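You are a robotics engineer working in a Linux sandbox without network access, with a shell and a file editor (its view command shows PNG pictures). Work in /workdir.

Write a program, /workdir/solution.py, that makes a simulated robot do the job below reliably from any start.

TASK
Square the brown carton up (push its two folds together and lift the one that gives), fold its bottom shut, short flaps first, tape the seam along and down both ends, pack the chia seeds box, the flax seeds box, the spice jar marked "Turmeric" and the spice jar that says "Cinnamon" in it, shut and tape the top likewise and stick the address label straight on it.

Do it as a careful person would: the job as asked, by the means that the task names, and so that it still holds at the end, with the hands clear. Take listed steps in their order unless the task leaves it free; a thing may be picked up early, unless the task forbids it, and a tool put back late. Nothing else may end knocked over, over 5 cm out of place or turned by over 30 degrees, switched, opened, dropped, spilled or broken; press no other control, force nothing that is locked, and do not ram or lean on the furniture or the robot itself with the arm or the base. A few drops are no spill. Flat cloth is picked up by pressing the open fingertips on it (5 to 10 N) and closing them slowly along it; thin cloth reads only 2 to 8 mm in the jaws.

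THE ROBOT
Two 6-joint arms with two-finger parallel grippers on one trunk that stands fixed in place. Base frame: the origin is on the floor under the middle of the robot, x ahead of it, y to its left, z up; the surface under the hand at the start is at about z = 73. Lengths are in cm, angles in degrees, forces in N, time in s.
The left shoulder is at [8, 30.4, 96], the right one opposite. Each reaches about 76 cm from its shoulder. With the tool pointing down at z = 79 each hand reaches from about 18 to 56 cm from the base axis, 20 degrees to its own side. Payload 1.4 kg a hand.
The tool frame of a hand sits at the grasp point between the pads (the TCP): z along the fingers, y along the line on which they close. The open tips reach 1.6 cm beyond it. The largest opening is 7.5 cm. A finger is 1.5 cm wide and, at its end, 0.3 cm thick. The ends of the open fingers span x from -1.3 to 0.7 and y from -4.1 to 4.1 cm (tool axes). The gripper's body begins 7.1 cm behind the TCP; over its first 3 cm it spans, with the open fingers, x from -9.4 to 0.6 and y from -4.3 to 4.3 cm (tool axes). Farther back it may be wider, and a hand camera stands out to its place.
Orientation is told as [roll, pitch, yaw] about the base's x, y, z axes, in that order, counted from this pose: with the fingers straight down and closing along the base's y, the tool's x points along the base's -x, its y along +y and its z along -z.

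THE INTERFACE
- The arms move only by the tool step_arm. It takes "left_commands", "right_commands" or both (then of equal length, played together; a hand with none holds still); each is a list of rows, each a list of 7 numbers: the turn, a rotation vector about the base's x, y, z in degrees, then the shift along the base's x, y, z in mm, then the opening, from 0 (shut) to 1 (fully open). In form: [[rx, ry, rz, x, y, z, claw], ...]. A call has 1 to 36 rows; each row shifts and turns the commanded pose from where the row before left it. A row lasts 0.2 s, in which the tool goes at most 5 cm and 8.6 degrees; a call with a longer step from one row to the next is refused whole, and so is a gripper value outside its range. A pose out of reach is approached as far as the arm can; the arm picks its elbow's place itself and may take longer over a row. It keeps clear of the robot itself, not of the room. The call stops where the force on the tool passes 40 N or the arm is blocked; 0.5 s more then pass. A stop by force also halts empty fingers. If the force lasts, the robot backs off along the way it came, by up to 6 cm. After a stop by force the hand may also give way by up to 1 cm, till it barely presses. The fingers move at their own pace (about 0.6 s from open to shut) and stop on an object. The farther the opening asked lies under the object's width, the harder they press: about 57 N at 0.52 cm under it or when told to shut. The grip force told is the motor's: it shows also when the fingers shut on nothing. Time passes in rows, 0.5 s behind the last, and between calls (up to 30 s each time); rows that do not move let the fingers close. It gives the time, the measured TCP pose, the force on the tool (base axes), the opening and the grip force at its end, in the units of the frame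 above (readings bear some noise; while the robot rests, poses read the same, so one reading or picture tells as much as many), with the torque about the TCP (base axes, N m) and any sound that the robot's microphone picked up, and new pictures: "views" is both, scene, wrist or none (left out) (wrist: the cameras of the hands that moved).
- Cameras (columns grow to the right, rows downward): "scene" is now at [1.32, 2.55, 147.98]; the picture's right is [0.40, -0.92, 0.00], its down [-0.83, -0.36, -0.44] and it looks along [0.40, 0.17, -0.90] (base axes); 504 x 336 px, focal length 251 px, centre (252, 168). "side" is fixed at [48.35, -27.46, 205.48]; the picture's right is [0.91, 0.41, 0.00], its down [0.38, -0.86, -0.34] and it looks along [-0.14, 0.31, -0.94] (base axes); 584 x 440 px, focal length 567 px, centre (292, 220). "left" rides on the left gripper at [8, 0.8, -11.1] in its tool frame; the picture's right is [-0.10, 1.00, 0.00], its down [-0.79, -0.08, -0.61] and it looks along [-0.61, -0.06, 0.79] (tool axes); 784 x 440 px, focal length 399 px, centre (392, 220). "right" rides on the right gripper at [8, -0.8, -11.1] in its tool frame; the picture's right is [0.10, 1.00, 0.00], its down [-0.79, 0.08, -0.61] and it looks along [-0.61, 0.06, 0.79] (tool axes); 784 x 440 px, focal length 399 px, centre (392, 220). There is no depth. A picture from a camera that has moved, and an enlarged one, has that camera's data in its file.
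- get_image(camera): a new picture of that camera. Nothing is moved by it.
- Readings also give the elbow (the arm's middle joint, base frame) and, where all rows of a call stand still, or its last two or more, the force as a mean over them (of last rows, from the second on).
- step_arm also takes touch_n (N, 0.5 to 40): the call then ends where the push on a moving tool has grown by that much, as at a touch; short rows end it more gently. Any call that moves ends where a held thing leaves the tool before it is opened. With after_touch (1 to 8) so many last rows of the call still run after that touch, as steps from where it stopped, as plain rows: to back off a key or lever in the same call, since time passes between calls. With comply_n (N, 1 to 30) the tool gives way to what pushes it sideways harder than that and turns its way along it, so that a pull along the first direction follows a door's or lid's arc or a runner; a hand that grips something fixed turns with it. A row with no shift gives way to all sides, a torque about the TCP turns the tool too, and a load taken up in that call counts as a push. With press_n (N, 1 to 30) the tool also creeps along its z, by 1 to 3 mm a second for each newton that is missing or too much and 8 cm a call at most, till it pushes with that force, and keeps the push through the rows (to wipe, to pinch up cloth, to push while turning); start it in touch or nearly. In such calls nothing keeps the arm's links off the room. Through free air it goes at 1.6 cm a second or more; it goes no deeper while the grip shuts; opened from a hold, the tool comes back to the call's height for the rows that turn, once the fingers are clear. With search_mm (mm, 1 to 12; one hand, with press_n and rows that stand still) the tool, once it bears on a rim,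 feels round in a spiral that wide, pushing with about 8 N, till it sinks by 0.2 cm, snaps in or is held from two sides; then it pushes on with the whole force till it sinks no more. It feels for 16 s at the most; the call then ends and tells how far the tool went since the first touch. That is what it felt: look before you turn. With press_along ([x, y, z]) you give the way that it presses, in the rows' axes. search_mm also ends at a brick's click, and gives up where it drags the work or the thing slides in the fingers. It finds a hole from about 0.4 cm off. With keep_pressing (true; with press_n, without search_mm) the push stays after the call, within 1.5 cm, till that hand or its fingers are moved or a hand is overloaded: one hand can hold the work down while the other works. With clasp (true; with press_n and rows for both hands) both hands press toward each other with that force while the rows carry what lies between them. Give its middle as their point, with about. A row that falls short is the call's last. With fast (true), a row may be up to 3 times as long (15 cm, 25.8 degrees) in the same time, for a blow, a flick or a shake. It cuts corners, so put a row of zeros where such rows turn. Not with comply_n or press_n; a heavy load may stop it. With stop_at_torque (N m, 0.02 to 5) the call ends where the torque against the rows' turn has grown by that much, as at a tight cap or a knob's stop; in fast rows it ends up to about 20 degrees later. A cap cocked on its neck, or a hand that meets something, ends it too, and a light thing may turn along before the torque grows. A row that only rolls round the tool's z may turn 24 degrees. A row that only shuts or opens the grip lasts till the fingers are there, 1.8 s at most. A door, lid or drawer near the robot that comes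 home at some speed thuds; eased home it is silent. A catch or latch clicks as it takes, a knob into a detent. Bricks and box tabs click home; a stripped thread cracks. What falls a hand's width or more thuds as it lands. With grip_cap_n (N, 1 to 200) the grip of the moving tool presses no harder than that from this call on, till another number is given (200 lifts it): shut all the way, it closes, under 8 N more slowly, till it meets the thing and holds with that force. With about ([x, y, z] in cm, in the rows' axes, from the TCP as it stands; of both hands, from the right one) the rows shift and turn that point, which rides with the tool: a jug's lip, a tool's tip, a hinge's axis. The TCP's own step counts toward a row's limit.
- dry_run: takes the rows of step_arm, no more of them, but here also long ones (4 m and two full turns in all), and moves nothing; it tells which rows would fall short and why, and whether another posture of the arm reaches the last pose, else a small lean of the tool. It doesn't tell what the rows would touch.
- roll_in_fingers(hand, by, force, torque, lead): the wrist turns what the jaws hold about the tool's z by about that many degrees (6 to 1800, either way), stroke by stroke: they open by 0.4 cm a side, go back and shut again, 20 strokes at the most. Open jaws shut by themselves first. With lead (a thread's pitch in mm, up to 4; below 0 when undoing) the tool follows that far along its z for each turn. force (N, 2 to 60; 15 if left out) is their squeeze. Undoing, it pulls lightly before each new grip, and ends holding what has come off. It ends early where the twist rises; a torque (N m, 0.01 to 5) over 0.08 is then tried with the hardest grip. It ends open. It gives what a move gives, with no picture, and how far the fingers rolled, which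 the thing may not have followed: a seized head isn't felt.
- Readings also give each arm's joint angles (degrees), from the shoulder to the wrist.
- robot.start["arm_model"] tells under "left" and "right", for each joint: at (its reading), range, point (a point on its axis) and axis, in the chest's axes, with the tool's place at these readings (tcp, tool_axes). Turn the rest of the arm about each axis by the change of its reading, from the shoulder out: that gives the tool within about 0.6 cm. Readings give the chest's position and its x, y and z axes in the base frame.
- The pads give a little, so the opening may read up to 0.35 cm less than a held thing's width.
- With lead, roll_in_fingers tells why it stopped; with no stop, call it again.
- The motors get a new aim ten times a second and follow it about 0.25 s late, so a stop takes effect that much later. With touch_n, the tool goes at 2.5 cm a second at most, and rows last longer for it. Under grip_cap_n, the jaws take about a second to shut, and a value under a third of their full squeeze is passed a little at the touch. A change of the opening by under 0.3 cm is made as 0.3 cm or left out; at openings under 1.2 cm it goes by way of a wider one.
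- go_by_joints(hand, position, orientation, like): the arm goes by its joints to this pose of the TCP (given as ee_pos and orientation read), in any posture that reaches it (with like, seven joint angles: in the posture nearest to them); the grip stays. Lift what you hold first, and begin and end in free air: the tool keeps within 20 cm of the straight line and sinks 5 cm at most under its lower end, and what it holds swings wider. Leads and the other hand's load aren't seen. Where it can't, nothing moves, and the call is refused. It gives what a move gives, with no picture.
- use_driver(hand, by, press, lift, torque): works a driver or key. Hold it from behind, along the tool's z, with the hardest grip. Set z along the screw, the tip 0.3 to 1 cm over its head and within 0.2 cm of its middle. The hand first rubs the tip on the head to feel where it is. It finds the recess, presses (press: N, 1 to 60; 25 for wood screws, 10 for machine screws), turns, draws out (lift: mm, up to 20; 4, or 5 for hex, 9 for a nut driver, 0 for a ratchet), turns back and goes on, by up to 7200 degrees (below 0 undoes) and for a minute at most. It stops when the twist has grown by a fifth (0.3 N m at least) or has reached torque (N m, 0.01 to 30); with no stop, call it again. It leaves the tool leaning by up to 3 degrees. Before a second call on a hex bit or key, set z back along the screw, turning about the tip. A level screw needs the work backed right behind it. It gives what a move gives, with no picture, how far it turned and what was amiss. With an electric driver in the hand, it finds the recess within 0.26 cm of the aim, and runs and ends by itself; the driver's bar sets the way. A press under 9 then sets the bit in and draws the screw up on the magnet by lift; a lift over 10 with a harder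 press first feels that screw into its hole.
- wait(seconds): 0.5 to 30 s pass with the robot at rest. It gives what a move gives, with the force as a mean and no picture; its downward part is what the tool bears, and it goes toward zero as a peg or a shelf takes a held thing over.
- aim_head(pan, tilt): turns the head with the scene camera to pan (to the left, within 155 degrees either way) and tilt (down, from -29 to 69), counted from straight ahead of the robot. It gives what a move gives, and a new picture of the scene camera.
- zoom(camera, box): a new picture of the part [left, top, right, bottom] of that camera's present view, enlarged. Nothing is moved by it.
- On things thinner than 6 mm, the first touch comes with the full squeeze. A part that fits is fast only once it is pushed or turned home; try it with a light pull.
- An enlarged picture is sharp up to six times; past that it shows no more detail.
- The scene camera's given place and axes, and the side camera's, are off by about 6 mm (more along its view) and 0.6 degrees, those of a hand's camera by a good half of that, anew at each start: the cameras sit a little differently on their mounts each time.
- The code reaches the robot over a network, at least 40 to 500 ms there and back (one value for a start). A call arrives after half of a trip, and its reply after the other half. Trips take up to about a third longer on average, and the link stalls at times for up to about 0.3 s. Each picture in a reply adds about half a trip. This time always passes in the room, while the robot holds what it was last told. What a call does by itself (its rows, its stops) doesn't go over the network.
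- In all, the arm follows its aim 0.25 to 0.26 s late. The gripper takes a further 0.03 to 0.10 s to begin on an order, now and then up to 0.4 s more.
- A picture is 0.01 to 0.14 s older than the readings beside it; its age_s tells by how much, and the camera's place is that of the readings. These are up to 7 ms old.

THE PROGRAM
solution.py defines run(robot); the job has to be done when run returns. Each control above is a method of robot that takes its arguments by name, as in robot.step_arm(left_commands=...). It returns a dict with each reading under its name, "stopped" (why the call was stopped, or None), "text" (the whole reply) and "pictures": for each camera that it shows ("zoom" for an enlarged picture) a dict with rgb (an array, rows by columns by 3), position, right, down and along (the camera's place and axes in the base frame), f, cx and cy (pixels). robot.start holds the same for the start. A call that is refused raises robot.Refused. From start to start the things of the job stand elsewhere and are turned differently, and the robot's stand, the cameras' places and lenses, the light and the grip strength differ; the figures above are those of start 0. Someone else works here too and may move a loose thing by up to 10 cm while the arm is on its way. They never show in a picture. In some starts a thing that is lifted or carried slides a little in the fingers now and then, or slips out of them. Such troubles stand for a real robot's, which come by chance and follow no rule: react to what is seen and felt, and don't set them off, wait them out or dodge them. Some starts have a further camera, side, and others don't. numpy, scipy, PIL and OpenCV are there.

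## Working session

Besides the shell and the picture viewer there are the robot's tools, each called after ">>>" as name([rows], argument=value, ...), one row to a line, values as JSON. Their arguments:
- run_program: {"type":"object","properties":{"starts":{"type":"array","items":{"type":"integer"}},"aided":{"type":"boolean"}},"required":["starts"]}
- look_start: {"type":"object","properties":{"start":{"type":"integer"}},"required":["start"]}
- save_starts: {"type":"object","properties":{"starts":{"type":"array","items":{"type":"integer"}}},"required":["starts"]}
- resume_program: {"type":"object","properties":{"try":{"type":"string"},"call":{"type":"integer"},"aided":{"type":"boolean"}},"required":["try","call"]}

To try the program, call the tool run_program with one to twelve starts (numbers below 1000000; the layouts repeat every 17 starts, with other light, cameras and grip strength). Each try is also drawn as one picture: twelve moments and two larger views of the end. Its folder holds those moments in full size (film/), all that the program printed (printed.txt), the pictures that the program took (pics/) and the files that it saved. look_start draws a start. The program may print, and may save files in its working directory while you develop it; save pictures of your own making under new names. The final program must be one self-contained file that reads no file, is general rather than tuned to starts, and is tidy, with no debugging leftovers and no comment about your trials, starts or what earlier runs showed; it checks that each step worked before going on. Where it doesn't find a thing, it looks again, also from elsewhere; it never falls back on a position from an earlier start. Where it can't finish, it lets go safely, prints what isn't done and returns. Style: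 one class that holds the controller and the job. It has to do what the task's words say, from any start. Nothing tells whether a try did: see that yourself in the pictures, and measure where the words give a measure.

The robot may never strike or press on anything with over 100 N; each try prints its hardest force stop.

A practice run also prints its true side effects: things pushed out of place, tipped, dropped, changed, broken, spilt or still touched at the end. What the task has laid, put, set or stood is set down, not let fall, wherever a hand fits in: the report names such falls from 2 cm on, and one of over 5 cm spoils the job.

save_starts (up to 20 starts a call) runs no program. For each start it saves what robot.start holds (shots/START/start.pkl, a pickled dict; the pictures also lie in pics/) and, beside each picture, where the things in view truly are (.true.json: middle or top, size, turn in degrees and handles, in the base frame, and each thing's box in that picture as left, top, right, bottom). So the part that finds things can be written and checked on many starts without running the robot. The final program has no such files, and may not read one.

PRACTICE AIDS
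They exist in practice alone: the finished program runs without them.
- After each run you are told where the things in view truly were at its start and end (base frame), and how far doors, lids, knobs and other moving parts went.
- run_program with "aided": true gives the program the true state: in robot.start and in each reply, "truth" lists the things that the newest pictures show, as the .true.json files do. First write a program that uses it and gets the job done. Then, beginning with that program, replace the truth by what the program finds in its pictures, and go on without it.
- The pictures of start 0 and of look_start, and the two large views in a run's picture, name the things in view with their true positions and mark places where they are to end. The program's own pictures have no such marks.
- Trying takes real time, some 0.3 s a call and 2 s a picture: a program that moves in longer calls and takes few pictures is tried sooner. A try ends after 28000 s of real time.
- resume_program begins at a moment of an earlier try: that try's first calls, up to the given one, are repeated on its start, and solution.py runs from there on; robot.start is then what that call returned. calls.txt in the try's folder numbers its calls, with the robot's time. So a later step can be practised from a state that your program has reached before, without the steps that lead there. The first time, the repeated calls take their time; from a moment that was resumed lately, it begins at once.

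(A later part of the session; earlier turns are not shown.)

```bash
cd /workdir && ls runs/108_start186/pics | grep png | awk -F_ '$1>=530' | tr '\n' ' '; cat tools/data.py | head -40; ls runs/108_start186/film; cat runs/108_start186/printed.txt | tail -5
```

```text
545_zoom.png 546_zoom.png 551_left.png 552_zoom.png 560_zoom.png 573_zoom.png 577_zoom.png 578_zoom.png 579_zoom.png 580_zoom.png 581_zoom.png 582_zoom.png 583_zoom.png 584_zoom.png 585_zoom.png 586_zoom.png 587_zoom.png 591_zoom.png 592_zoom.png 593_zoom.png 594_zoom.png 595_zoom.png 596_zoom.png 597_zoom.png 598_zoom.png 599_zoom.png 600_zoom.png 601_zoom.png 605_zoom.png 606_zoom.png 607_zoom.png 608_zoom.png 609_zoom.png 610_zoom.png 611_zoom.png 612_zoom.png 613_zoom.png 614_zoom.png 616_zoom.png 620_zoom.png 621_zoom.png 622_zoom.png 623_zoom.png 624_zoom.png 625_zoom.png 626_zoom.png 627_zoom.png 628_zoom.png 629_zoom.png 630_zoom.png 634_zoom.png from S import *
import re
def samples(run):
    """(bot, picture, logged fit, truth text) for each logged measurement of the carton"""
    calls=[l.split()[-1] for l in open(f'runs/{run}/calls.txt')]
    Z_=sorted(int(f.split('/')[-1].split('_')[0]) for f in glob.glob(f'runs/{run}/pics/*_zoom.png'))
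    zi=np.cumsum([c=='zoom' for c in calls])-1
    sts=sorted(int(f.split('st_')[-1][:4]) for f in glob.glob(f'runs/{run}/st_*'))
    for l in open(f'runs/{run}/log.txt'):
        m=re.match(r'\s+(m|SEARCH) q=(\S+) at \[(.*?)\] yaw (\S+) skew (\S+) up \[(.*?)\] \[(\d+)\](.*)',l)
        if not m: continue
        n=int(m[7]); k=n-2; N=[]
        while calls[k]=='zoom': N.insert(0,Z_[zi[k]]); k-=1
        if not N: continue
        st=max(s for s in sts if s<=n or s==sts[0]); b=bot(run,st); stage=sts.index(max([s for s in sts if s<n] or sts[:1]))+1
        p=np.array(m[3].split(),float); yaw=float(m[4]); lying=abs(p[2]-79.85)<.3
        f=shift(p)@turn(Z,yaw)@(turn(X,90) if lying else np.eye(4))
        b.carton=dict(frame=f,skew=float(m[5]),upper=np.array(m[6].split(),float),lower=np.full(4,90.*(stage>=6 and (lying or p[2]<80))))
        yield b,mosaic(run,N,b),dict(run=run,call=n,q=float(m[2]),kind=m[1],truth=m[8],stage=stage)
def pic(run, call):
    calls=[l.split()[-1] for l in open(f'runs/{run}/calls.txt')]
    Z_=sorted(int(f.split('/')[-1].split('_')[0]) for f in glob.glob(f'runs/{run}/pics/*_zoom.png'))
    zi=np.cumsum([c=='zoom' for c in calls])-1
    k=call-1; N=[]
    while calls[k]=='zoom': N.insert(0,Z_[zi[k]]); k-=1
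    return mosaic(run,N)['rgb']
00_0s.png
01_37s.png
02_81s.png
03_154s.png
04_233s.png
05_342s.png
06_493s.png
07_679s.png
08_887s.png
09_1098s.png
10_1290s.png
11_1447s.png
   TROUBLE the label is not on the carton
Gave up: the label is not on the carton. Not done: stick the label on, put the tape gun ba
```

```bash
cd /workdir && cat > /tmp/v2.py <<'E'
from S import *
r='runs/108_start186/pics/'
ims=[np.array(Image.open(r+n+'.png').convert('RGB')) for n in ('551_left','552_zoom','560_zoom','573_zoom')]
ims=[cv2.resize(i,(760,int(760*i.shape[0]/i.shape[1]))) for i in ims]
sheet(ims,2)
E
./py /tmp/v2.py
```

```text
(no output)
```

View /workdir/view/a.png

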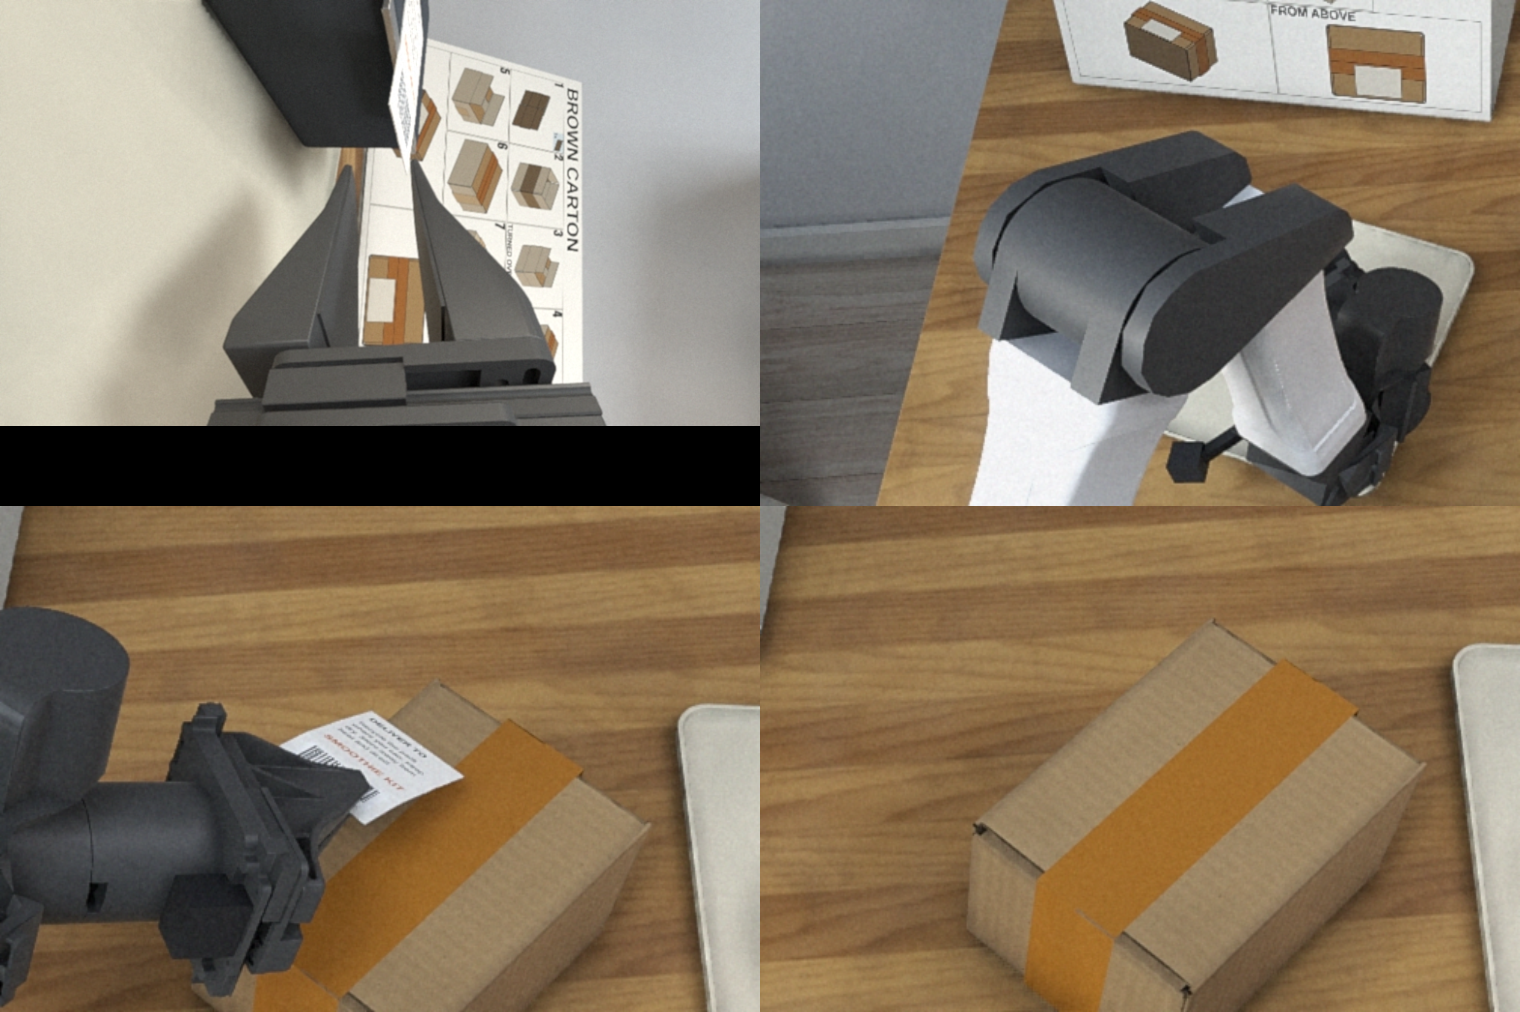

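```bash
cd /workdir && cat dev/wrap.py; cat from; cat dev/tw.py; grep -n "def label_load" -A16 src/*.py; grep -n "def label_model" -A14 src/*.py; grep -n "LABEL_SIZE\b" src/a_*.py src/b_models.py; grep -n "def check_thing" -A32 src/k_pack.py
```

```text
import pickle, base64, zlib, time, traceback
np.set_printoptions(precision=2, suppress=True, linewidth=170)
def pack(o):
    if isinstance(o, dict):
        return {k: (('png', cv2.imencode('.png', v)[1].tobytes()) if k == 'rgb' else pack(v)) for k, v in o.items()}
    return type(o)(pack(v) for v in o) if isinstance(o, (list, tuple)) else o
def unpack(o):
    if isinstance(o, dict):
        return {k: (cv2.imdecode(np.frombuffer(v[1], np.uint8), 1) if k == 'rgb' else unpack(v)) for k, v in o.items()}
    return type(o)(unpack(v) for v in o) if isinstance(o, (list, tuple)) else o
def keep(name, o): pickle.dump(pack(o), open(name + '.pkl', 'wb'))
def fetch(name): return unpack(pickle.load(open(name, 'rb')))
class Dev(CartonPacker):
    def __init__(s, robot):
        super().__init__(robot); s.n = 0; s.truth = robot.start.get('truth', []); s.t0 = time.time()
        if STATE:
            d = unpack(pickle.loads(base64.b64decode(STATE))); [d.pop(k, None) for k in ('reading', 'verbose', 'first', 'last')]; s.__dict__.update(d); s.solids.setdefault('unknown', [])
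    def call(s, name, **a):
        r = super().call(name, **a); s.n += 1
        if 'truth' in r: s.truth = r['truth']
        if name == 'step_arm' and (r['stopped'] or 'out of reach' in r['text']):
            print(f'[{s.n}] STOP', [l for l in r['text'].splitlines() if not l.startswith(('left_', 'right_', 'clock', 'chest', 'head'))])
            for h in SIDE:
                if h + '_commands' in a:
                    print('  ', h, 'now', r[h + '_joint angles'], 'F', r[h + '_contact_force'])
                    if s.verbose: print(np.c_[np.arange(1, len(s.sent[h]) + 1), inverse(h, s.sent[h])[0], inverse(h, s.sent[h])[1]].round(0))
        return r
    verbose = False
    def send(s, targets, options):
        s.sent = targets; return super().send(targets, options)
    def state(s):
        d = {k: v for k, v in s.__dict__.items() if k not in ('robot', 'truth', 't0', 'last_rate', 'sent') and not callable(v)}
        d['reading'] = {k: v for k, v in s.reading.items() if k not in ('pictures', 'truth')}
        if d['head']: d['head'] = dict(d['head'], rgb=0 * d['head']['rgb'])
        return d
    def mark(s, tag):
        keep(f'st_{s.n:04d}_{tag}', s.state()); print(f"[{s.n}] {tag} t={s.reading['clock']:.0f} real={time.time()-s.t0:.0f} cpu={time.process_time():.0f}")
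    def true(s, name): return [t for t in s.truth if t['name'] == name]
    def tell(s, tag='', look=True):
        if look and s.truth: s.call('get_image', camera='scene')
        print(f'[{s.n}]', tag, ' '.join((t['name'][13:].replace('bottom','B').replace('top','T').replace(' flap','').replace(' wall','W').replace(' ','')+'=%.0f'%t['now'] if 'now' in t else f"C={t['centre']} yaw {t['yaw']} tilt {t['tilt']}") for t in sorted(s.truth,key=lambda t:t['name']) if t['name'].startswith('brown') and 'inside' not in t['name'] and ('now' not in t or abs(t['now'])>1.5) and not t['name'].endswith(('back wall','left wall'))))
    def note(s, *a):
        if a[0] in ('m', 'SEARCH'): return s.mine(*a)
        if a[0] not in ('steer', 'probe', 'touch') or s.verbose: print('  ', *[('%.2f' % x if isinstance(x, float) else x) for x in a])
    def mine(s, tag='', q=0, c=None):
        c = c or s.carton; f = c['frame']
        print(f"  {tag} q={q:.2f} at {f[:3,3].round(1)} yaw {yaw_of(f):.1f} skew {c['skew']:.0f} up {c['upper'].round()}", end=' '); s.tell()
    def permitted(s, ways):
        r = super().permitted(ways)
        if not r: print('x', end='')
        return r
    def best(s, what, rating, cost=0, ways_of=None):
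        try: k = super().best(what, rating, cost, ways_of)
        except Trouble:
            if len(rating) == len(s.last_rate[-1]): s.why(2)
            raise
        if (s.verbose or rating[k] < -.05) and len(rating) == len(s.last_rate[-1]): print('  ' + what, f'ok {(rating>0).sum()}/{len(rating)}', end=''); s.why(pick=[k])
        return k
    first, last = 0, 99
    def steps(s):
        def wrapped(i, name, step):
            def go():
                try: step()
                except Exception as e:
                    isinstance(e, Trouble) or traceback.print_exc(file=__import__('sys').stdout)
                    print(f'[{s.n}] in', [f.name for f in traceback.extract_tb(e.__traceback__)[1:] if f.name != '<lambda>']); raise
                s.mark('%02d' % i + ''.join(w[:4] for w in name.split() if w not in ('the', 'carton')))
            return name, go
        return [wrapped(i, *st) for i, st in enumerate(super().steps()) if s.first <= i <= s.last]
    def snap(s, scale=3):
        s.photo(s.carton['frame'][None, :3, 3], scale)
    def rate(s, hand, candidates, obstacles, **options):
        r = super().rate(hand, candidates, obstacles, **options); s.last_rate = hand, candidates, obstacles, options, r; return r
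    def why(s, count=3, pick=None):
        hand, C, obstacles, options, r = s.last_rate
        for k in (np.argsort(-r)[:count] if pick is None else pick):
            a, m = s.solve(hand, C[k]); room = s.clearance(hand, a, obstacles, **options); i = room.argmin(); t = 2 * options.get('tips', 0)
            c, rad = s.balls(hand, a, options.get('opening')); d = np.array([(box_distance(c, o) - rad)[i, t:-2] for o in obstacles]); j, ball = np.unravel_index(d.argmin(), d.shape)
            f = obstacles[j][0]; f = f[i] if f.ndim == 3 else f
            print(f'  why {hand} #{k} {r[k]:.2f}: margin {m.min():.0f}@{m.argmin()} q={a[m.argmin()].round()} jump {abs(np.diff(a,axis=0)).max(initial=0):.0f} room {room.min():.1f}@{i} (solid {d.min():.1f} ball {ball+t}/{len(rad)} at {c[i,ball+t].round()} box {f[:3,3].round()} {obstacles[j][1].round(1)}) z={C[k][i][:3,2]} x={C[k][i][:3,0]}')
def peek(b, hand, target, direction, dist=20, **o):
    """dev: points the hand camera at target from a direction"""
    n = 3000; R = np.random.default_rng(1)
    d = unit(unit(direction) + R.normal(0, .15, (n, 3))); eye = target + d * dist
    cam = tool(-d, R.normal(size=(n, 3)), eye - TIP * d)
    F = cam @ turn(Y, 25) @ shift((-8, 0, 11.1))
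    r = b.rate(hand, F[:, None], b.obstacles())
    k = np.argmax(np.minimum(r, .8) + d @ unit(direction) * 5 - abs(b.solve(hand, F)[0] - b.aimed_angles(hand)).max(1) / 900)
    return b.travel(hand, F[k], hold=2, views='wrist')['pictures'][hand]
def full(b, tag):
    b.call('get_image', camera='scene')
    print(tag, ' '.join(t['name'][13:].replace('bottom','B').replace('top','T').replace(' flap','').replace(' wall','W').replace(' ','')+'=%.1f'%t['now'] if 'now' in t else f"C={t['centre']} yaw {t['yaw']}" for t in sorted(b.truth,key=lambda t:t['name']) if t['name'].startswith('brown') and 'inside' not in t['name']))
#!/bin/bash
# from RUN CALL FIRST LAST
cd /workdir; (echo "FIRST, LAST = $3, $4"; cat dev/from.py) > dev/_from.py; ./build dev/_from.py runs/$1/st_$(printf %04d $2)*
def run(robot):
    b = Dev(robot); b.first = b.last = 14; b.do_job(); b.park(); keep('end', b.look(carton_top(b.carton)[None, :3, 3], 5))
src/b_models.py:197:def label_load(grip):
src/b_models.py-198-    """What a hand has to know of the label that it holds."""
src/b_models.py-199-    balls = np.array([(x, y, -.3, .6) for x in (-4, -1.5, 1) for y in (-2.4, 0, 2.4)])
src/b_models.py-200-    frame = np.linalg.inv(grip)
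src/b_models.py-201-    return {'name': 'label', 'frame': frame, 'weight': 0, 'centre': np.zeros(3),
src/b_models.py-202-            'balls': np.column_stack([apply(frame, balls[:, :3]), balls[:, 3]])}
src/b_models.py-203-
src/b_models.py-204-
src/b_models.py-205-def gun_model(frame):
src/b_models.py-206-    return joined(drum(frame @ shift(ROLL), 5.42, -2.43, 2.43), drum(frame @ shift(ROLL), 3.85, -2.45, 2.45),
src/b_models.py-207-                  drum(frame @ shift(ROLLER), 1., -2.68, 2.68), outline([box(frame, (-15.25, -3, -1.4), (-2.4, -1, 1.4))]))
src/b_models.py-208-
src/b_models.py-209-
src/b_models.py-210-def gun_solids(frame):
src/b_models.py-211-    return [box(frame, (-1.7, -4.8, -2.9), (9.2, 6.2, 2.9)), box(frame, (-15.3, -3, -1.4), (-1.7, -1, 1.4)),
src/b_models.py-212-            box(frame, (8, -6.3, -2.9), (15.3, 0, 2.9))]
src/b_models.py-213-
src/b_models.py:189:def label_model(frame, droop=0):
src/b_models.py-190-    """The label's rim, with its nose drooping by so much."""
src/b_models.py-191-    x = np.linspace(.5, -.5, 5)
src/b_models.py-192-    side = np.column_stack([x * LABEL_SIZE[0], 0 * x + LABEL_SIZE[1] / 2, -droop * (.5 - x)**1.5])
src/b_models.py-193-    rim = apply(frame, np.vstack([side, side[::-1] * (1, -1, 1)]))
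src/b_models.py-194-    return np.stack([rim, np.roll(rim, 1, 0)], 1), []
src/b_models.py-195-
src/b_models.py-196-
src/b_models.py-197-def label_load(grip):
src/b_models.py-198-    """What a hand has to know of the label that it holds."""
src/b_models.py-199-    balls = np.array([(x, y, -.3, .6) for x in (-4, -1.5, 1) for y in (-2.4, 0, 2.4)])
src/b_models.py-200-    frame = np.linalg.inv(grip)
src/b_models.py-201-    return {'name': 'label', 'frame': frame, 'weight': 0, 'centre': np.zeros(3),
src/b_models.py-202-            'balls': np.column_stack([apply(frame, balls[:, :3]), balls[:, 3]])}
src/b_models.py-203-
src/b_models.py:124:LABEL_SIZE, FEEDER_HEIGHT = (9., 5.8), 7.5
src/b_models.py:192:    side = np.column_stack([x * LABEL_SIZE[0], 0 * x + LABEL_SIZE[1] / 2, -droop * (.5 - x)**1.5])
src/b_models.py:237:    'label': ((.2, .12, -.02), feeder_model, [(*LABEL_SIZE, FEEDER_HEIGHT)]),
4:    def check_thing(self, name, hand):
5-        """Looks at a thing with the head and with a hand close to it. Returns the shift from where it was thought to be."""
6-        known, size = self.things[name], self.sizes[name]
7-        others = self.obstacles([name, 'table', 'trays', 'robot', 'room'])
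8-        pictures = [dict(picture, solids=others)
9-                    for picture in (self.hand_picture(hand), self.look(corners(self.solids[name][0])))]
10-        fits = {posture: fit_model(pictures, self.model_of(name, known, posture), known, (.6, .6, 4), (.4, .2, .1, .05))
11-                for posture in self.dropped.get(name, [size])}
12-        values, quality = fits[size]
13-        seen = sum(edge_points(picture, self.model_of(name, known), known, .05)[2] for picture in pictures)
14-        self.note('check', values - known, quality, seen, *[q for _, q in fits.values()] * (len(fits) > 1))
15-        best = max(fits, key=lambda posture: fits[posture][1])
16-        if fits[best][1] > max(quality + .03, .25):
17-            self.dropped[name] = [best]
18-            raise Trouble(f'the {name} rests on another side')
19-        if seen > 12 and quality < (.12 if fallen(size) else .2) * seen / (seen + 10):
20-            raise Trouble(f'the {name} is no longer where it was')
21-        return np.r_[(values - known)[:2], 0] * (seen > 12)
22-
23-    def goods_plan(self, hand, name, grip, lowered, obstacles, cost):
24-        """How a hand takes one of the goods with a grip and lowers it through one of some rows of poses."""
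25-        size = self.sizes[name]
26-        turns = np.arange(0, 360, 15 if size == JAR_SIZES[0] else 180)
27-        takes = shift(np.outer([7, 4.4, 0], Z)) @ (self.place_of(name) @ turn(Z, turns) @ grip)[:, None]
28-        taking = self.rate(hand, takes, self.obstacles([name]), opening=jaws_for(size), other=())
29-        self.load[hand] = goods_load(size, grip)
30-        lowering = self.rate(hand, lowered @ grip, obstacles, opening=max(4.6, size[1] + .5), other=())
31-        self.load[hand] = None
32-        lowering = np.minimum(lowering, self.rate(hand, lowered[:, -1:] @ grip, self.solids['table'] + self.solids['trays'], other=()))
33-        upside_down = turns / 400 * (size == JAR_SIZES[1])
34-        first = np.argmax(taking - abs(self.solve(hand, takes[:, -1])[0][:, 5]) / 500 - upside_down)
35-        last = np.argmax(lowering - cost)
36-        return {'rating': min(taking[first], lowering[last]), 'hand': hand, 'grip': grip, 'take': takes[first],
```

```bash
cd /workdir && cat > dev/lab.py <<'E'
def run(robot):
    b = Dev(robot); b.first = b.last = 15; shots = []
    lay, move = b.lay_label, b.move
    def snap_move(hand, *w, **o):
        r = move(hand, *w, **o)
        if b.watch:
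            shots.append(b.photo((b.label_plan['place'] @ shift(2 * Z))[None, :3, 3], 5)['rgb'])
            shots.append(b.call('get_image', camera=b.label_plan['hand'])['pictures'][b.label_plan['hand']]['rgb'])
            f = np.linalg.inv(b.label_plan['place'])
            print(len(shots) // 2, hand, 'tips', [apply(f, b.fingertip(h)) for h in SIDE], [b.width(h) for h in SIDE], [(t['centre'], t.get('tilt')) for t in b.true('address label')])
        return r
    def laying(plan):
        print('grip', plan['grip'], 'laid', np.linalg.inv(plan['place']) @ plan['laid']); b.watch = True; lay(plan); b.watch = False
    b.watch = False; b.move, b.lay_label = snap_move, laying
    try: b.stick_label()
    except Trouble as e: print('TROUBLE', e)
    keep('shots', [{'rgb': s} for s in shots])
    print({t['name'] for t in b.truth})
E
./build dev/lab.py runs/108_start186/st_0491*
```

```text
(no output)
```

>>> resume_program(try="108_start186", call=491, aided=true)

```text
start 186: the program ran to its end; ended at 1454 s after 56 calls; force stops 0; side effects: none; picture: runs/109_start186/film.png
truly, at the start (base frame, cm): brown carton middle [45.8, -10.5, 73.2], turned -88.0 degrees; chia seeds box middle [38.1, 24.2, 77.2], turned -19.0 degrees; brown carton inside top [41.5, -10.6, 79.8], turned -88.0 degrees; flax seeds box middle [47.9, 20.0, 77.2], turned -28.0 degrees; spice jar middle [34.9, 16.4, 77.0], turned -13.0 degrees; spice jar middle [44.5, 12.2, 77.0], turned -31.0 degrees; address label middle [46.9, 31.4, 81.0], turned -23.0 degrees; brown carton left bottom flap middle [37.9, -8.2, 73.8], turned to 0.0 degrees (shut 90.0, open 0.0); brown carton front bottom flap middle [37.6, -10.7, 73.2], turned to 0.0 degrees (shut 90.0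, open 0.0); lid middle [34.9, 16.4, 79.9], turned -13.0 degrees; brown carton left wall middle [45.7, -7.9, 73.8], turned to 2.0 degrees (shut 90.0, open 0.0); brown carton back bottom flap middle [38.0, -23.7, 74.0], turned to 0.0 degrees (shut 90.0, open 0.0); lid middle [44.5, 12.2, 79.9], turned -31.0 degrees; label feeder middle [48.4, 34.9, 77.2], turned -23.0 degrees; brown carton back wall middle [46.2, -23.4, 74.0], turned to 178.0 degrees (shut 90.0, open 0.0); brown carton left top flap middle [53.4, -7.7, 73.8], turned to 0.0 degrees (shut 90.0, open 0.0)
truly, at the end (base frame, cm): brown carton middle [52.4, -14.2, 78.0], turned -49.0 degrees; chia seeds box middle [51.6, -19.7, 77.4], turned 41.0 degrees; brown carton inside top [47.4, -18.6, 73.8], turned -49.0 degrees; flax seeds box middle [47.4, -14.6, 77.4], turned 40.0 degrees; spice jar middle [47.2, -23.5, 77.2], turned 58.0 degrees; spice jar middle [43.3, -18.5, 77.2], turned 40.0 degrees; address label middle [49.5, -16.3, 83.0], turned -139.0 degrees; red tape gun middle [42.1, -49.3, 76.4], turned 26.0 degrees; parcel fittings tray middle [44.3, -46.9, 73.4], turned -98.0 degrees; label feeder middle [47.0, 32.1, 77.2], turned -29.0 degrees; brown carton back wall middle [42.4, -23.1, 78.0], turned to 90.6 degrees (shut 90.0, open 0.0)
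truly, parts that move: brown carton left bottom flap turns from 90 (shut) to 0 (open) degrees: 0 at the start, -0.4 to 106.4 on the way, 89.6 at the end; brown carton front bottom flap turns from 90 (shut) to 0 (open) degrees: 0 at the start, -3.1 to 90.4 on the way, 90 at the end; brown carton left wall turns from 90 (shut) to 0 (open) degrees: 2 at the start, 2 to 133 on the way, 89.4 at the end; brown carton back bottom flap turns from 90 (shut) to 0 (open) degrees: 0 at the start, -13.4 to 90.4 on the way, 90 at the end; brown carton back wall turns from 90 (shut) to 0 (open) degrees: 178 at the start, 47 to 178 on the way, 90.6 at the end; brown carton left top flap turns from 90 (shut) to 0 (open) degrees: 0 at the start, 0 to 99.9 on the way, 89.9 at the end; brown carton front top flap turns from 90 (shut) to 0 (open) degrees: 0 at the start, -12 to 90.4 on the way, 90.2 at the end; brown carton back top flap turns from 90 (shut) to 0 (open) degrees: 0 at the start, 0 to 90.4 on the way, 90.2 at the end
   check [0.94 0.87 0.64] 0.45 105.85
grip [[-0.5   0.   -0.87  4.43]
 [-0.87  0.    0.5  -0.45]
 [ 0.    1.   -0.    0.  ]
 [ 0.    0.    0.    1.  ]] laid [[ 0.94  0.   -0.34 -0.27]
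 [-0.    1.   -0.    0.  ]
 [ 0.34  0.    0.94  1.54]
 [ 0.    0.    0.    1.  ]]
1 left tips [array([2.66, 0.41, 5.49]), array([-9.79, 47.47, 15.09])] [0.04, 5.0] [([49.9, -15.5, 87.5], 28)]
   label [ 0.6  -0.96  4.91  0.87] 0.50
2 left tips [array([2.09, 1.12, 5.53]), array([-9.79, 47.47, 15.09])] [0.04, 5.0] [([49.7, -16.6, 87.5], 28)]
3 left tips [array([2.15, 1.1 , 3.72]), array([-9.79, 47.47, 15.09])] [0.04, 5.0] [([49.6, -16.6, 85.7], 29)]
4 left tips [array([2.1 , 1.03, 2.54]), array([-9.79, 47.47, 15.1 ])] [0.04, 5.0] [([49.8, -16.7, 84.7], 24)]
5 right tips [array([2.1 , 1.03, 2.54]), array([-9.73, 47.49, 15.16])] [0.04, 3.18] [([49.8, -16.7, 84.7], 24)]
6 right tips [array([2.08, 1.05, 2.55]), array([-3.54,  0.11,  4.79])] [0.04, 3.18] [([49.9, -16.7, 84.7], 24)]
7 right tips [array([2.08, 1.03, 2.51]), array([-3.34,  0.31, -0.14])] [0.04, 3.18] [([49.8, -16.6, 84.7], 38)]
8 left tips [array([2.13, 1.09, 2.35]), array([-3.33,  0.35, -0.24])] [1.22, 3.18] [([49.8, -16.6, 84.6], 30)]
9 left tips [array([6.38, 0.03, 5.53]), array([-3.32,  0.36, -0.24])] [1.22, 3.18] [([49.5, -16.3, 83.0], 0)]
10 right tips [array([6.39, 0.03, 5.53]), array([-3.39,  0.22,  2.17])] [1.22, 3.18] [([49.5, -16.3, 83.0], 0)]
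   stuck [ 0.3  -0.01  0.27] 0.60
   stuck [ 0.3  -0.02  0.34] 0.60
   twist 0.34
{'brown carton', 'spice jar', 'red tape gun', 'parcel fittings tray', 'brown carton back wall', 'brown carton inside', 'chia seeds box', 'label feeder', 'flax seeds box', 'address label'}
```

```bash
cd /workdir && cat > /tmp/v2.py <<'E'
from S import *
s=[d['rgb'] for d in fetch('runs/109_start186/shots.pkl')]
ims=[]
for k in (1,4,7,8,9):
    a,w=s[2*k-2],s[2*k-1]
    ims.append(label(cv2.resize(a,(600,int(600*a.shape[0]/a.shape[1]))),k)); ims.append(cv2.resize(w,(700,393)))
sheet(ims[:8],2,.9)
E
./py /tmp/v2.py
```

```text
(no output)
```

View /workdir/view/a.png

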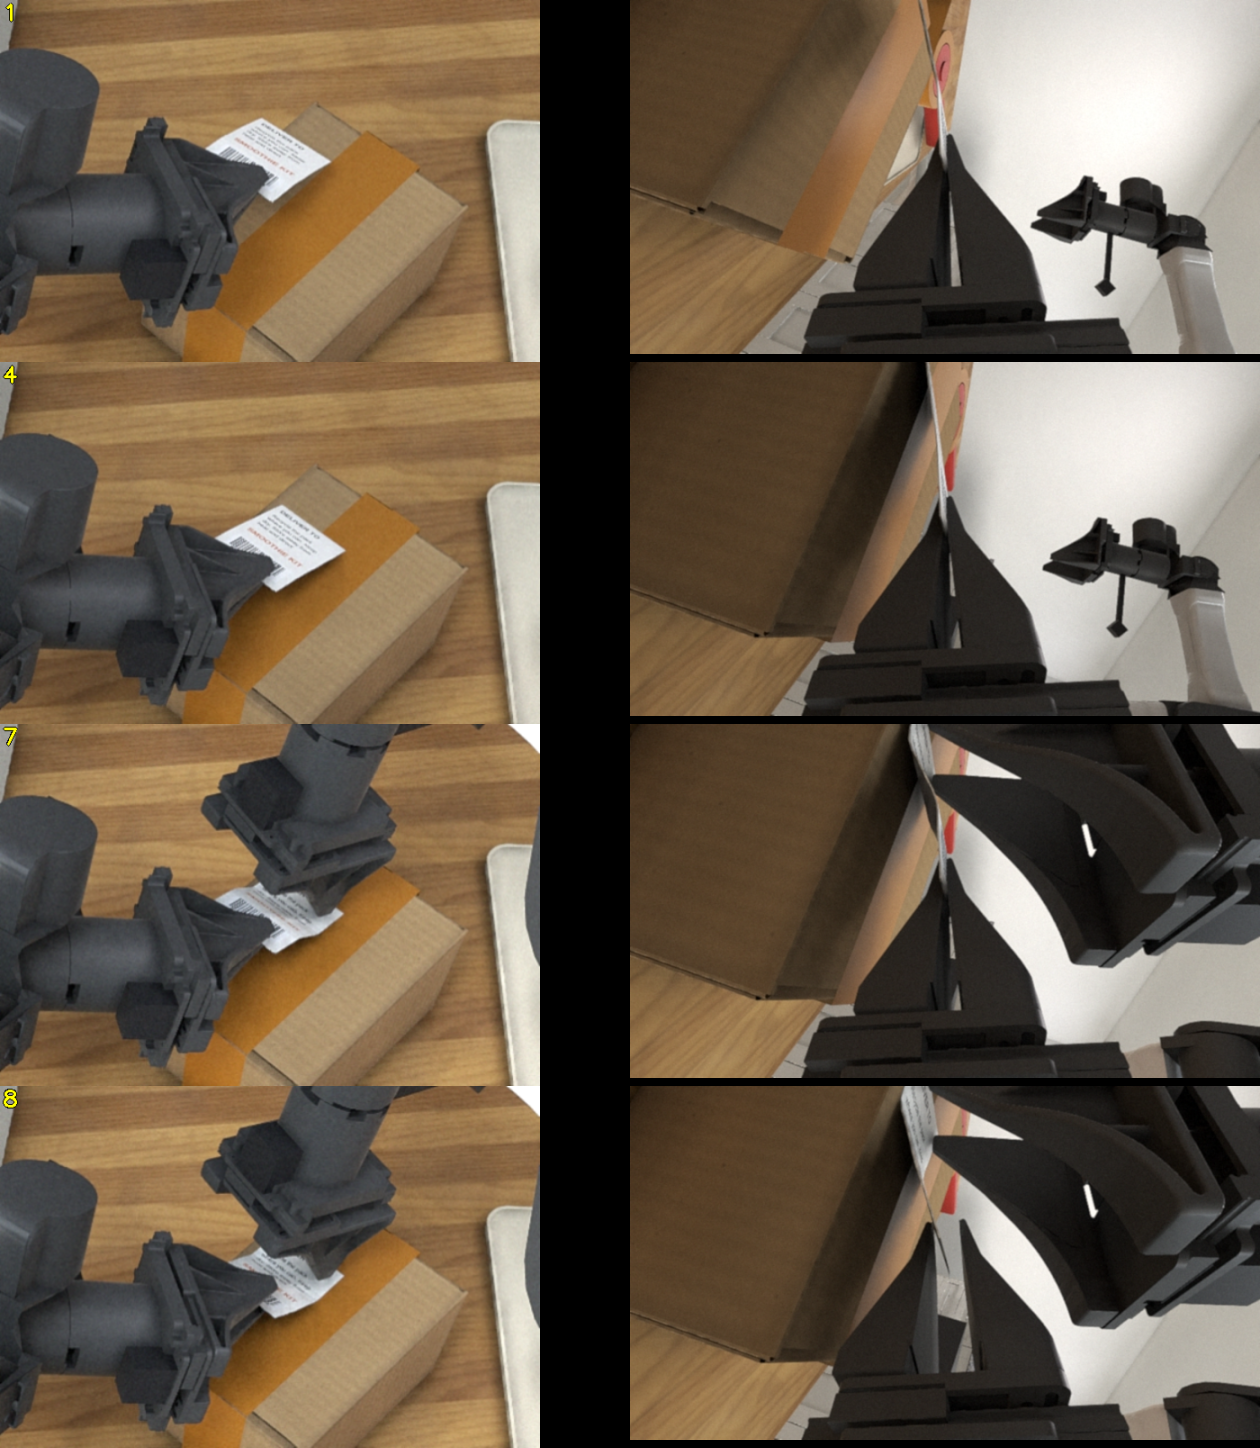

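```bash
cd /workdir && cat > dev/lab2.py <<'E'
def run(robot):
    b = Dev(robot); b.reading = robot.start; shots = []
    top = carton_top(b.carton)
    shots.append(b.photo((top @ shift(2 * Z))[None, :3, 3], 5)['rgb'])
    for h in SIDE: shots.append(b.call('get_image', camera=h)['pictures'][h]['rgb'])
    f = np.linalg.inv(top)
    print('tips', [apply(f, b.fingertip(h)) for h in SIDE], [b.width(h) for h in SIDE], [(apply(f, np.array(t['centre'])), t.get('tilt'), t['yaw']) for t in b.true('address label')], [b.reading[h + '_contact_force'] for h in SIDE])
    keep('shots', [{'rgb': s} for s in shots])
E
./build dev/lab2.py runs/108_start186/st_0491*
```

```text
(no output)
```

>>> resume_program(try="108_start186", call=511, aided=true)

```text
start 186: the program ran to its end; ended at 1385 s after 3 calls; force stops 0; side effects: kit label is still touched; kit carton front top is still touched; picture: runs/110_start186/film.png
truly, at the start (base frame, cm): brown carton middle [45.8, -10.5, 73.2], turned -88.0 degrees; chia seeds box middle [38.1, 24.2, 77.2], turned -19.0 degrees; brown carton inside top [41.5, -10.6, 79.8], turned -88.0 degrees; flax seeds box middle [47.9, 20.0, 77.2], turned -28.0 degrees; spice jar middle [34.9, 16.4, 77.0], turned -13.0 degrees; spice jar middle [44.5, 12.2, 77.0], turned -31.0 degrees; address label middle [46.9, 31.4, 81.0], turned -23.0 degrees; brown carton left bottom flap middle [37.9, -8.2, 73.8], turned to 0.0 degrees (shut 90.0, open 0.0); brown carton front bottom flap middle [37.6, -10.7, 73.2], turned to 0.0 degrees (shut 90.0, open 0.0); lid middle [34.9, 16.4, 79.9], turned -13.0 degrees; brown carton left wall middle [45.7, -7.9, 73.8], turned to 2.0 degrees (shut 90.0, open 0.0); brown carton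 back bottom flap middle [38.0, -23.7, 74.0], turned to 0.0 degrees (shut 90.0, open 0.0); lid middle [44.5, 12.2, 79.9], turned -31.0 degrees; label feeder middle [48.4, 34.9, 77.2], turned -23.0 degrees; brown carton back wall middle [46.2, -23.4, 74.0], turned to 178.0 degrees (shut 90.0, open 0.0); brown carton left top flap middle [53.4, -7.7, 73.8], turned to 0.0 degrees (shut 90.0, open 0.0)
truly, at the end (base frame, cm): brown carton middle [52.4, -14.2, 78.0], turned -49.0 degrees; address label middle [49.1, -16.1, 84.6], turned -142.0 degrees; brown carton right top flap middle [51.3, -23.1, 82.4], turned to 89.9 degrees (shut 90.0, open 0.0); brown carton front top flap middle [49.9, -16.4, 82.8], turned to 90.3 degrees (shut 90.0, open 0.0); brown carton left top flap middle [43.6, -14.2, 82.4], turned to 89.9 degrees (shut 90.0, open 0.0); brown carton back top flap middle [45.0, -20.9, 82.8], turned to 90.3 degrees (shut 90.0, open 0.0); brown carton right wall middle [53.5, -25.6, 78.0], turned to 89.4 degrees (shut 90.0, open 0.0); brown carton left wall middle [41.4, -11.8, 78.0], turned to 89.4 degrees (shut 90.0, open 0.0); brown carton back wall middle [42.4, -23.1, 78.0], turned to 90.6 degrees (shut 90.0, open 0.0); parcel fittings tray middle [44.3, -46.9, 73.4], turned -98.0 degrees; red tape gun middle [42.1, -49.3, 76.4], turned 26.0 degrees; parcel parts tray middle [44.5, 25.8, 73.4], turned -23.0 degrees
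truly, parts that move: brown carton left bottom flap turns from 90 (shut) to 0 (open) degrees: 0 at the start, 0 to 0 on the way, 0 at the end; brown carton front bottom flap turns from 90 (shut) to 0 (open) degrees: 0 at the start, 0 to 0 on the way, 0 at the end; brown carton left wall turns from 90 (shut) to 0 (open) degrees: 2 at the start, 2 to 89.4 on the way, 89.4 at the end; brown carton back bottom flap turns from 90 (shut) to 0 (open) degrees: 0 at the start, 0 to 0 on the way, 0 at the end; brown carton back wall turns from 90 (shut) to 0 (open) degrees: 178 at the start, 90.6 to 178 on the way, 90.6 at the end; brown carton left top flap turns from 90 (shut) to 0 (open) degrees: 0 at the start, 0 to 90 on the way, 89.9 at the end; brown carton back top flap turns from 90 (shut) to 0 (open) degrees: 90.3 at the start, 90.3 to 90.3 on the way, 90.3 at the end; brown carton right top flap turns from 90 (shut) to 0 (open) degrees: 90 at the start, 89.9 to 90 on the way, 89.9 at the end
tips [array([-2.61,  2.13,  2.55]), array([ 3.4 ,  2.8 , -0.28])] [1.22, 3.18] [(array([-0.61,  3.07,  1.3 ]), 23, -142.0)] [[-0.4, 0.1, 0.9], [-1.6, 0.0, 5.5]]
```

```bash
cd /workdir && cat > /tmp/v2.py <<'E'
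from S import *
s=[d['rgb'] for d in fetch('runs/110_start186/shots.pkl')]
sheet([cv2.resize(a,(760,int(760*a.shape[0]/a.shape[1]))) for a in s],2,.9)
E
./py /tmp/v2.py
```

```text
(no output)
```

View /workdir/view/a.png

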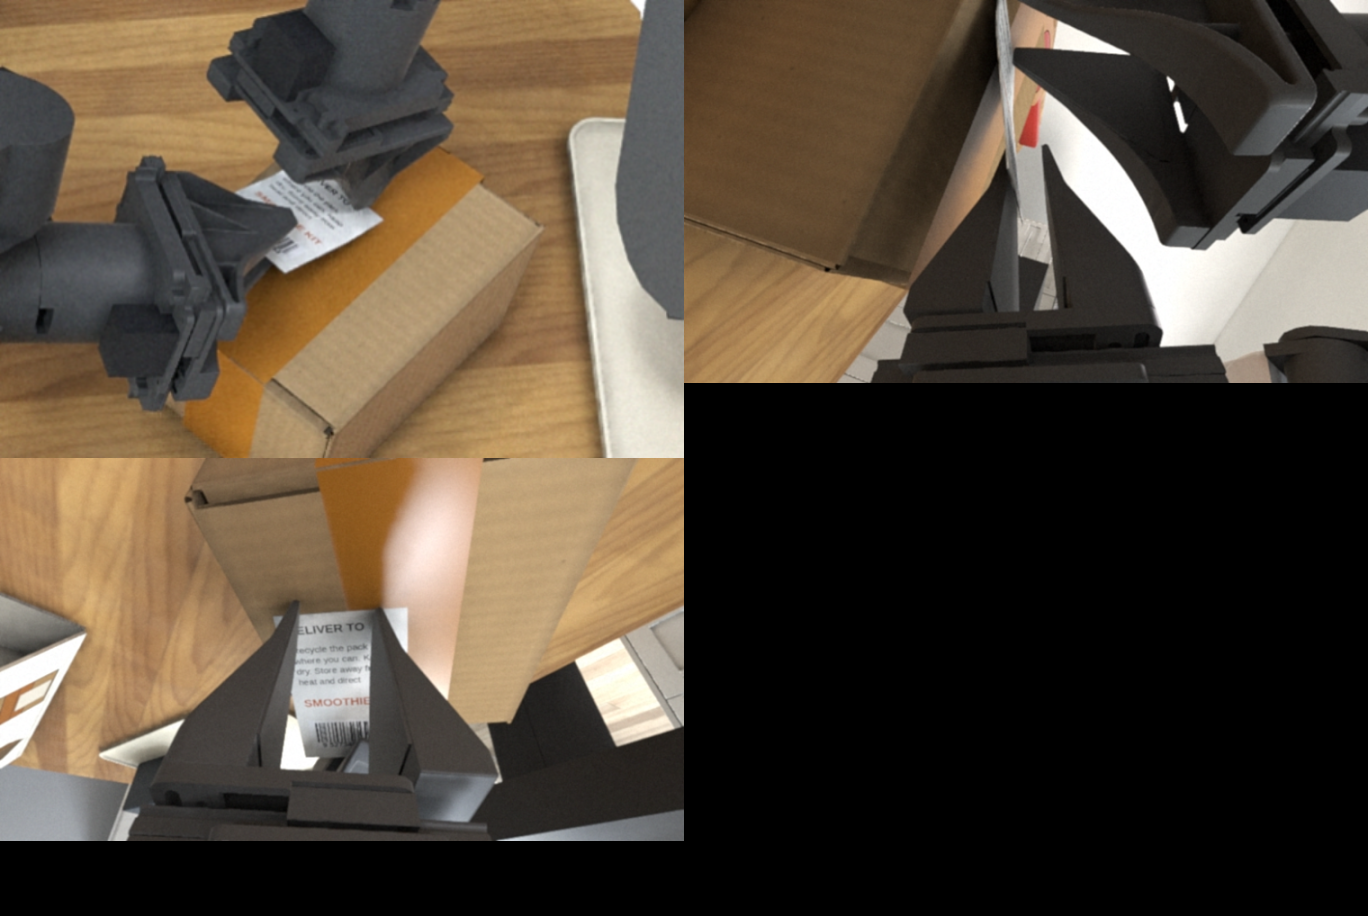

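```bash
cd /workdir && for f in runs/{09*,10*}_start*/log.txt; do l=$(grep -A1 -E "^   label \[" $f | tail -2 | tr '\n' ' '); c=$(grep -B1 -E "^   label \[" $f | head -1);  [ -n "$l" ] && echo "$(basename $(dirname $f)) $c $l"; done | sed 's/  */ /g' | cut -c1-150
```

```text
098_start153 check [-0.01 -0.01 -0.05] 0.42 385.97 label [-0.08 -0.3 -0.76 0.95] 0.50 stuck [ 0.25 -0.16 -0.24] 0.61 
098_start154 check [-0.01 -0.01 -0.23] 0.52 353.39 label [-0.06 0.35 -1.21 1.06] 0.57 stuck [ 0.58 -0.01 -0.78] 0.64 
098_start155 check [0.07 0.07 1.79] 0.30 187.68 label [-0.26 -0.2 1.88 1.14] 0.37 stuck [-0.09 -0.29 1.89] 0.57 
098_start156 check [ 0.11 0.04 -0.38] 0.37 260.76 label [ 0.2 0.25 -0.66 0.98] 0.54 stuck [ 0.61 0.14 -0.95] 0.72 
098_start158 check [-0. 0.06 -0.05] 0.49 311.67 label [-0.08 -0.2 3.64 0.79] 0.42 stuck [ 0.1 0.23 -3.27] 0.53 
098_start159 check [ 0. 0.03 -0.01] 0.46 384.28 label [-0.23 0.15 -0.42 0.9 ] 0.56 stuck [-0.05 0.24 0.32] 0.63 
098_start160 check [-0.15 -0.03 0.09] 0.53 282.13 label [-0.01 0.3 1.91 0.9 ] 0.46 stuck [-0.05 0.1 -0.08] 0.62 
098_start161 check [-0.06 -0.01 0.31] 0.46 270.90 label [0.29 0.12 7.7 0.99] 0.45 stuck [-0.15 -0.1 -4.47] 0.62 
098_start163 check [ 0.27 -0.02 0.54] 0.51 284.66 label [ 0.37 -0.24 -0.88 0.78] 0.52 stuck [ 0.84 -0.13 0.11] 0.59 
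098_start164 check [ 0. -0.01 0.06] 0.49 387.72 label [-0.06 0.28 0.04 0.84] 0.52 stuck [0.22 0.37 0.89] 0.60 
100_start165 check [0.98 0.64 1.01] 0.45 121.47 label [ 0.53 -1.09 1.49 1.14] 0.54 stuck [ 0.4 0.24 -0.64] 0.67 
100_start166 check [-0.01 -0.01 0.11] 0.47 393.04 label [-0.32 0.05 -0.1 0.96] 0.47 stuck [-0.39 0.17 0.85] 0.65 
100_start168 check [ 0.01 0. -0.01] 0.54 322.54 label [ 0.11 -0.23 0.58 1.14] 0.56 stuck [ 0.41 -0.23 1.26] 0.60 
100_start169 check [0.94 1.05 0.74] 0.39 120.65 label [ 0.41 -0.65 0.77 1.22] 0.50 stuck [ 0.55 -0.08 -1.05] 0.64 
100_start170 check [ 0. -0.01 0.14] 0.47 394.06 label [-0.1 0.06 -1.24 0.81] 0.54 stuck [ 0.27 0.33 -0.32] 0.69 
100_start172 check [0.14 0.05 2.37] 0.33 158.76 label [-0.06 -0.19 1.17 1.13] 0.45 stuck [ 0.25 -0.26 2.01] 0.63 
100_start173 check [0.15 0.03 0.01] 0.46 242.63 label [ 0.19 -0.15 0.13 0.91] 0.52 stuck [ 0.8 0.25 -0.51] 0.76 
100_start174 check [ 0.1 -0. 0.06] 0.42 338.56 label [ 0.33 -0.25 -0.37 0.94] 0.49 stuck [ 0.68 -0. -0.62] 0.65 
100_start175 check [0.19 0. 0.15] 0.53 294.62 label [ 0.19 -0. 1.89 0.89] 0.44 stuck [0.1 0.23 1.31] 0.58 
100_start176 check [0. 0.03 0.08] 0.40 389.18 label [-0.09 0.15 -0.52 0.78] 0.48 stuck [0.03 0.12 1.65] 0.58 
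108_start177 check [ 0.12 0.18 -1.05] 0.50 185.54 label [ 0.19 0.14 -0.43 0.7 ] 0.52 stuck [0.05 0.22 1.38] 0.56 
108_start178 check [ 0.23 -0.04 0.74] 0.48 264.35 label [ 0.63 -0.24 5.54 0.87] 0.41 stuck [-0.12 0.39 -4.92] 0.61 
108_start179 check [0.11 0.04 1.69] 0.34 231.82 label [-0.01 -0.36 0.76 0.85] 0.48 stuck [ 0.35 -0.08 0.24] 0.67 
108_start180 check [ 0.36 -0.02 0.73] 0.52 308.25 label [ 0.52 -0.16 -1.81 0.71] 0.50 stuck [0.02 0.23 1.85] 0.57 
108_start181 check [-0.01 -0. -0. ] 0.46 391.95 label [-0.13 0.14 -0.62 0.82] 0.50 stuck [-0.1 0.16 0.32] 0.53 
108_start183 check [ 0. -0. -0.03] 0.51 365.12 label [-0.42 0.05 -0.78 0.86] 0.47 stuck [-0.43 0.25 1.87] 0.66 
108_start184 check [ 0.21 -0.09 0.61] 0.47 338.51 label [ 0.47 0.04 -0.72 0.9 ] 0.57 stuck [ 0.54 0. -0.27] 0.58 
108_start185 check [-0. -0. -0.08] 0.53 317.56 label [ 0.21 -0.21 -0.3 1.18] 0.53 stuck [ 0.43 -0.18 -0.53] 0.55 
108_start186 check [1.05 0.87 0.89] 0.44 105.88 label [ 0.05 -0.82 2.71 1.41] 0.48 stuck [-0.29 -0.77 0.14] 0.21 
108_start187 check [ 0. -0. 0.01] 0.51 385.70 label [-0.06 0.09 0.28 0.86] 0.54 stuck [0.07 0.12 0.77] 0.67 
108_start188 check [-0.03 -0. -0.21] 0.50 356.68 label [-0.12 0.07 0.17 1.18] 0.51 stuck [ 0.09 -0.08 0.32] 0.57 
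```

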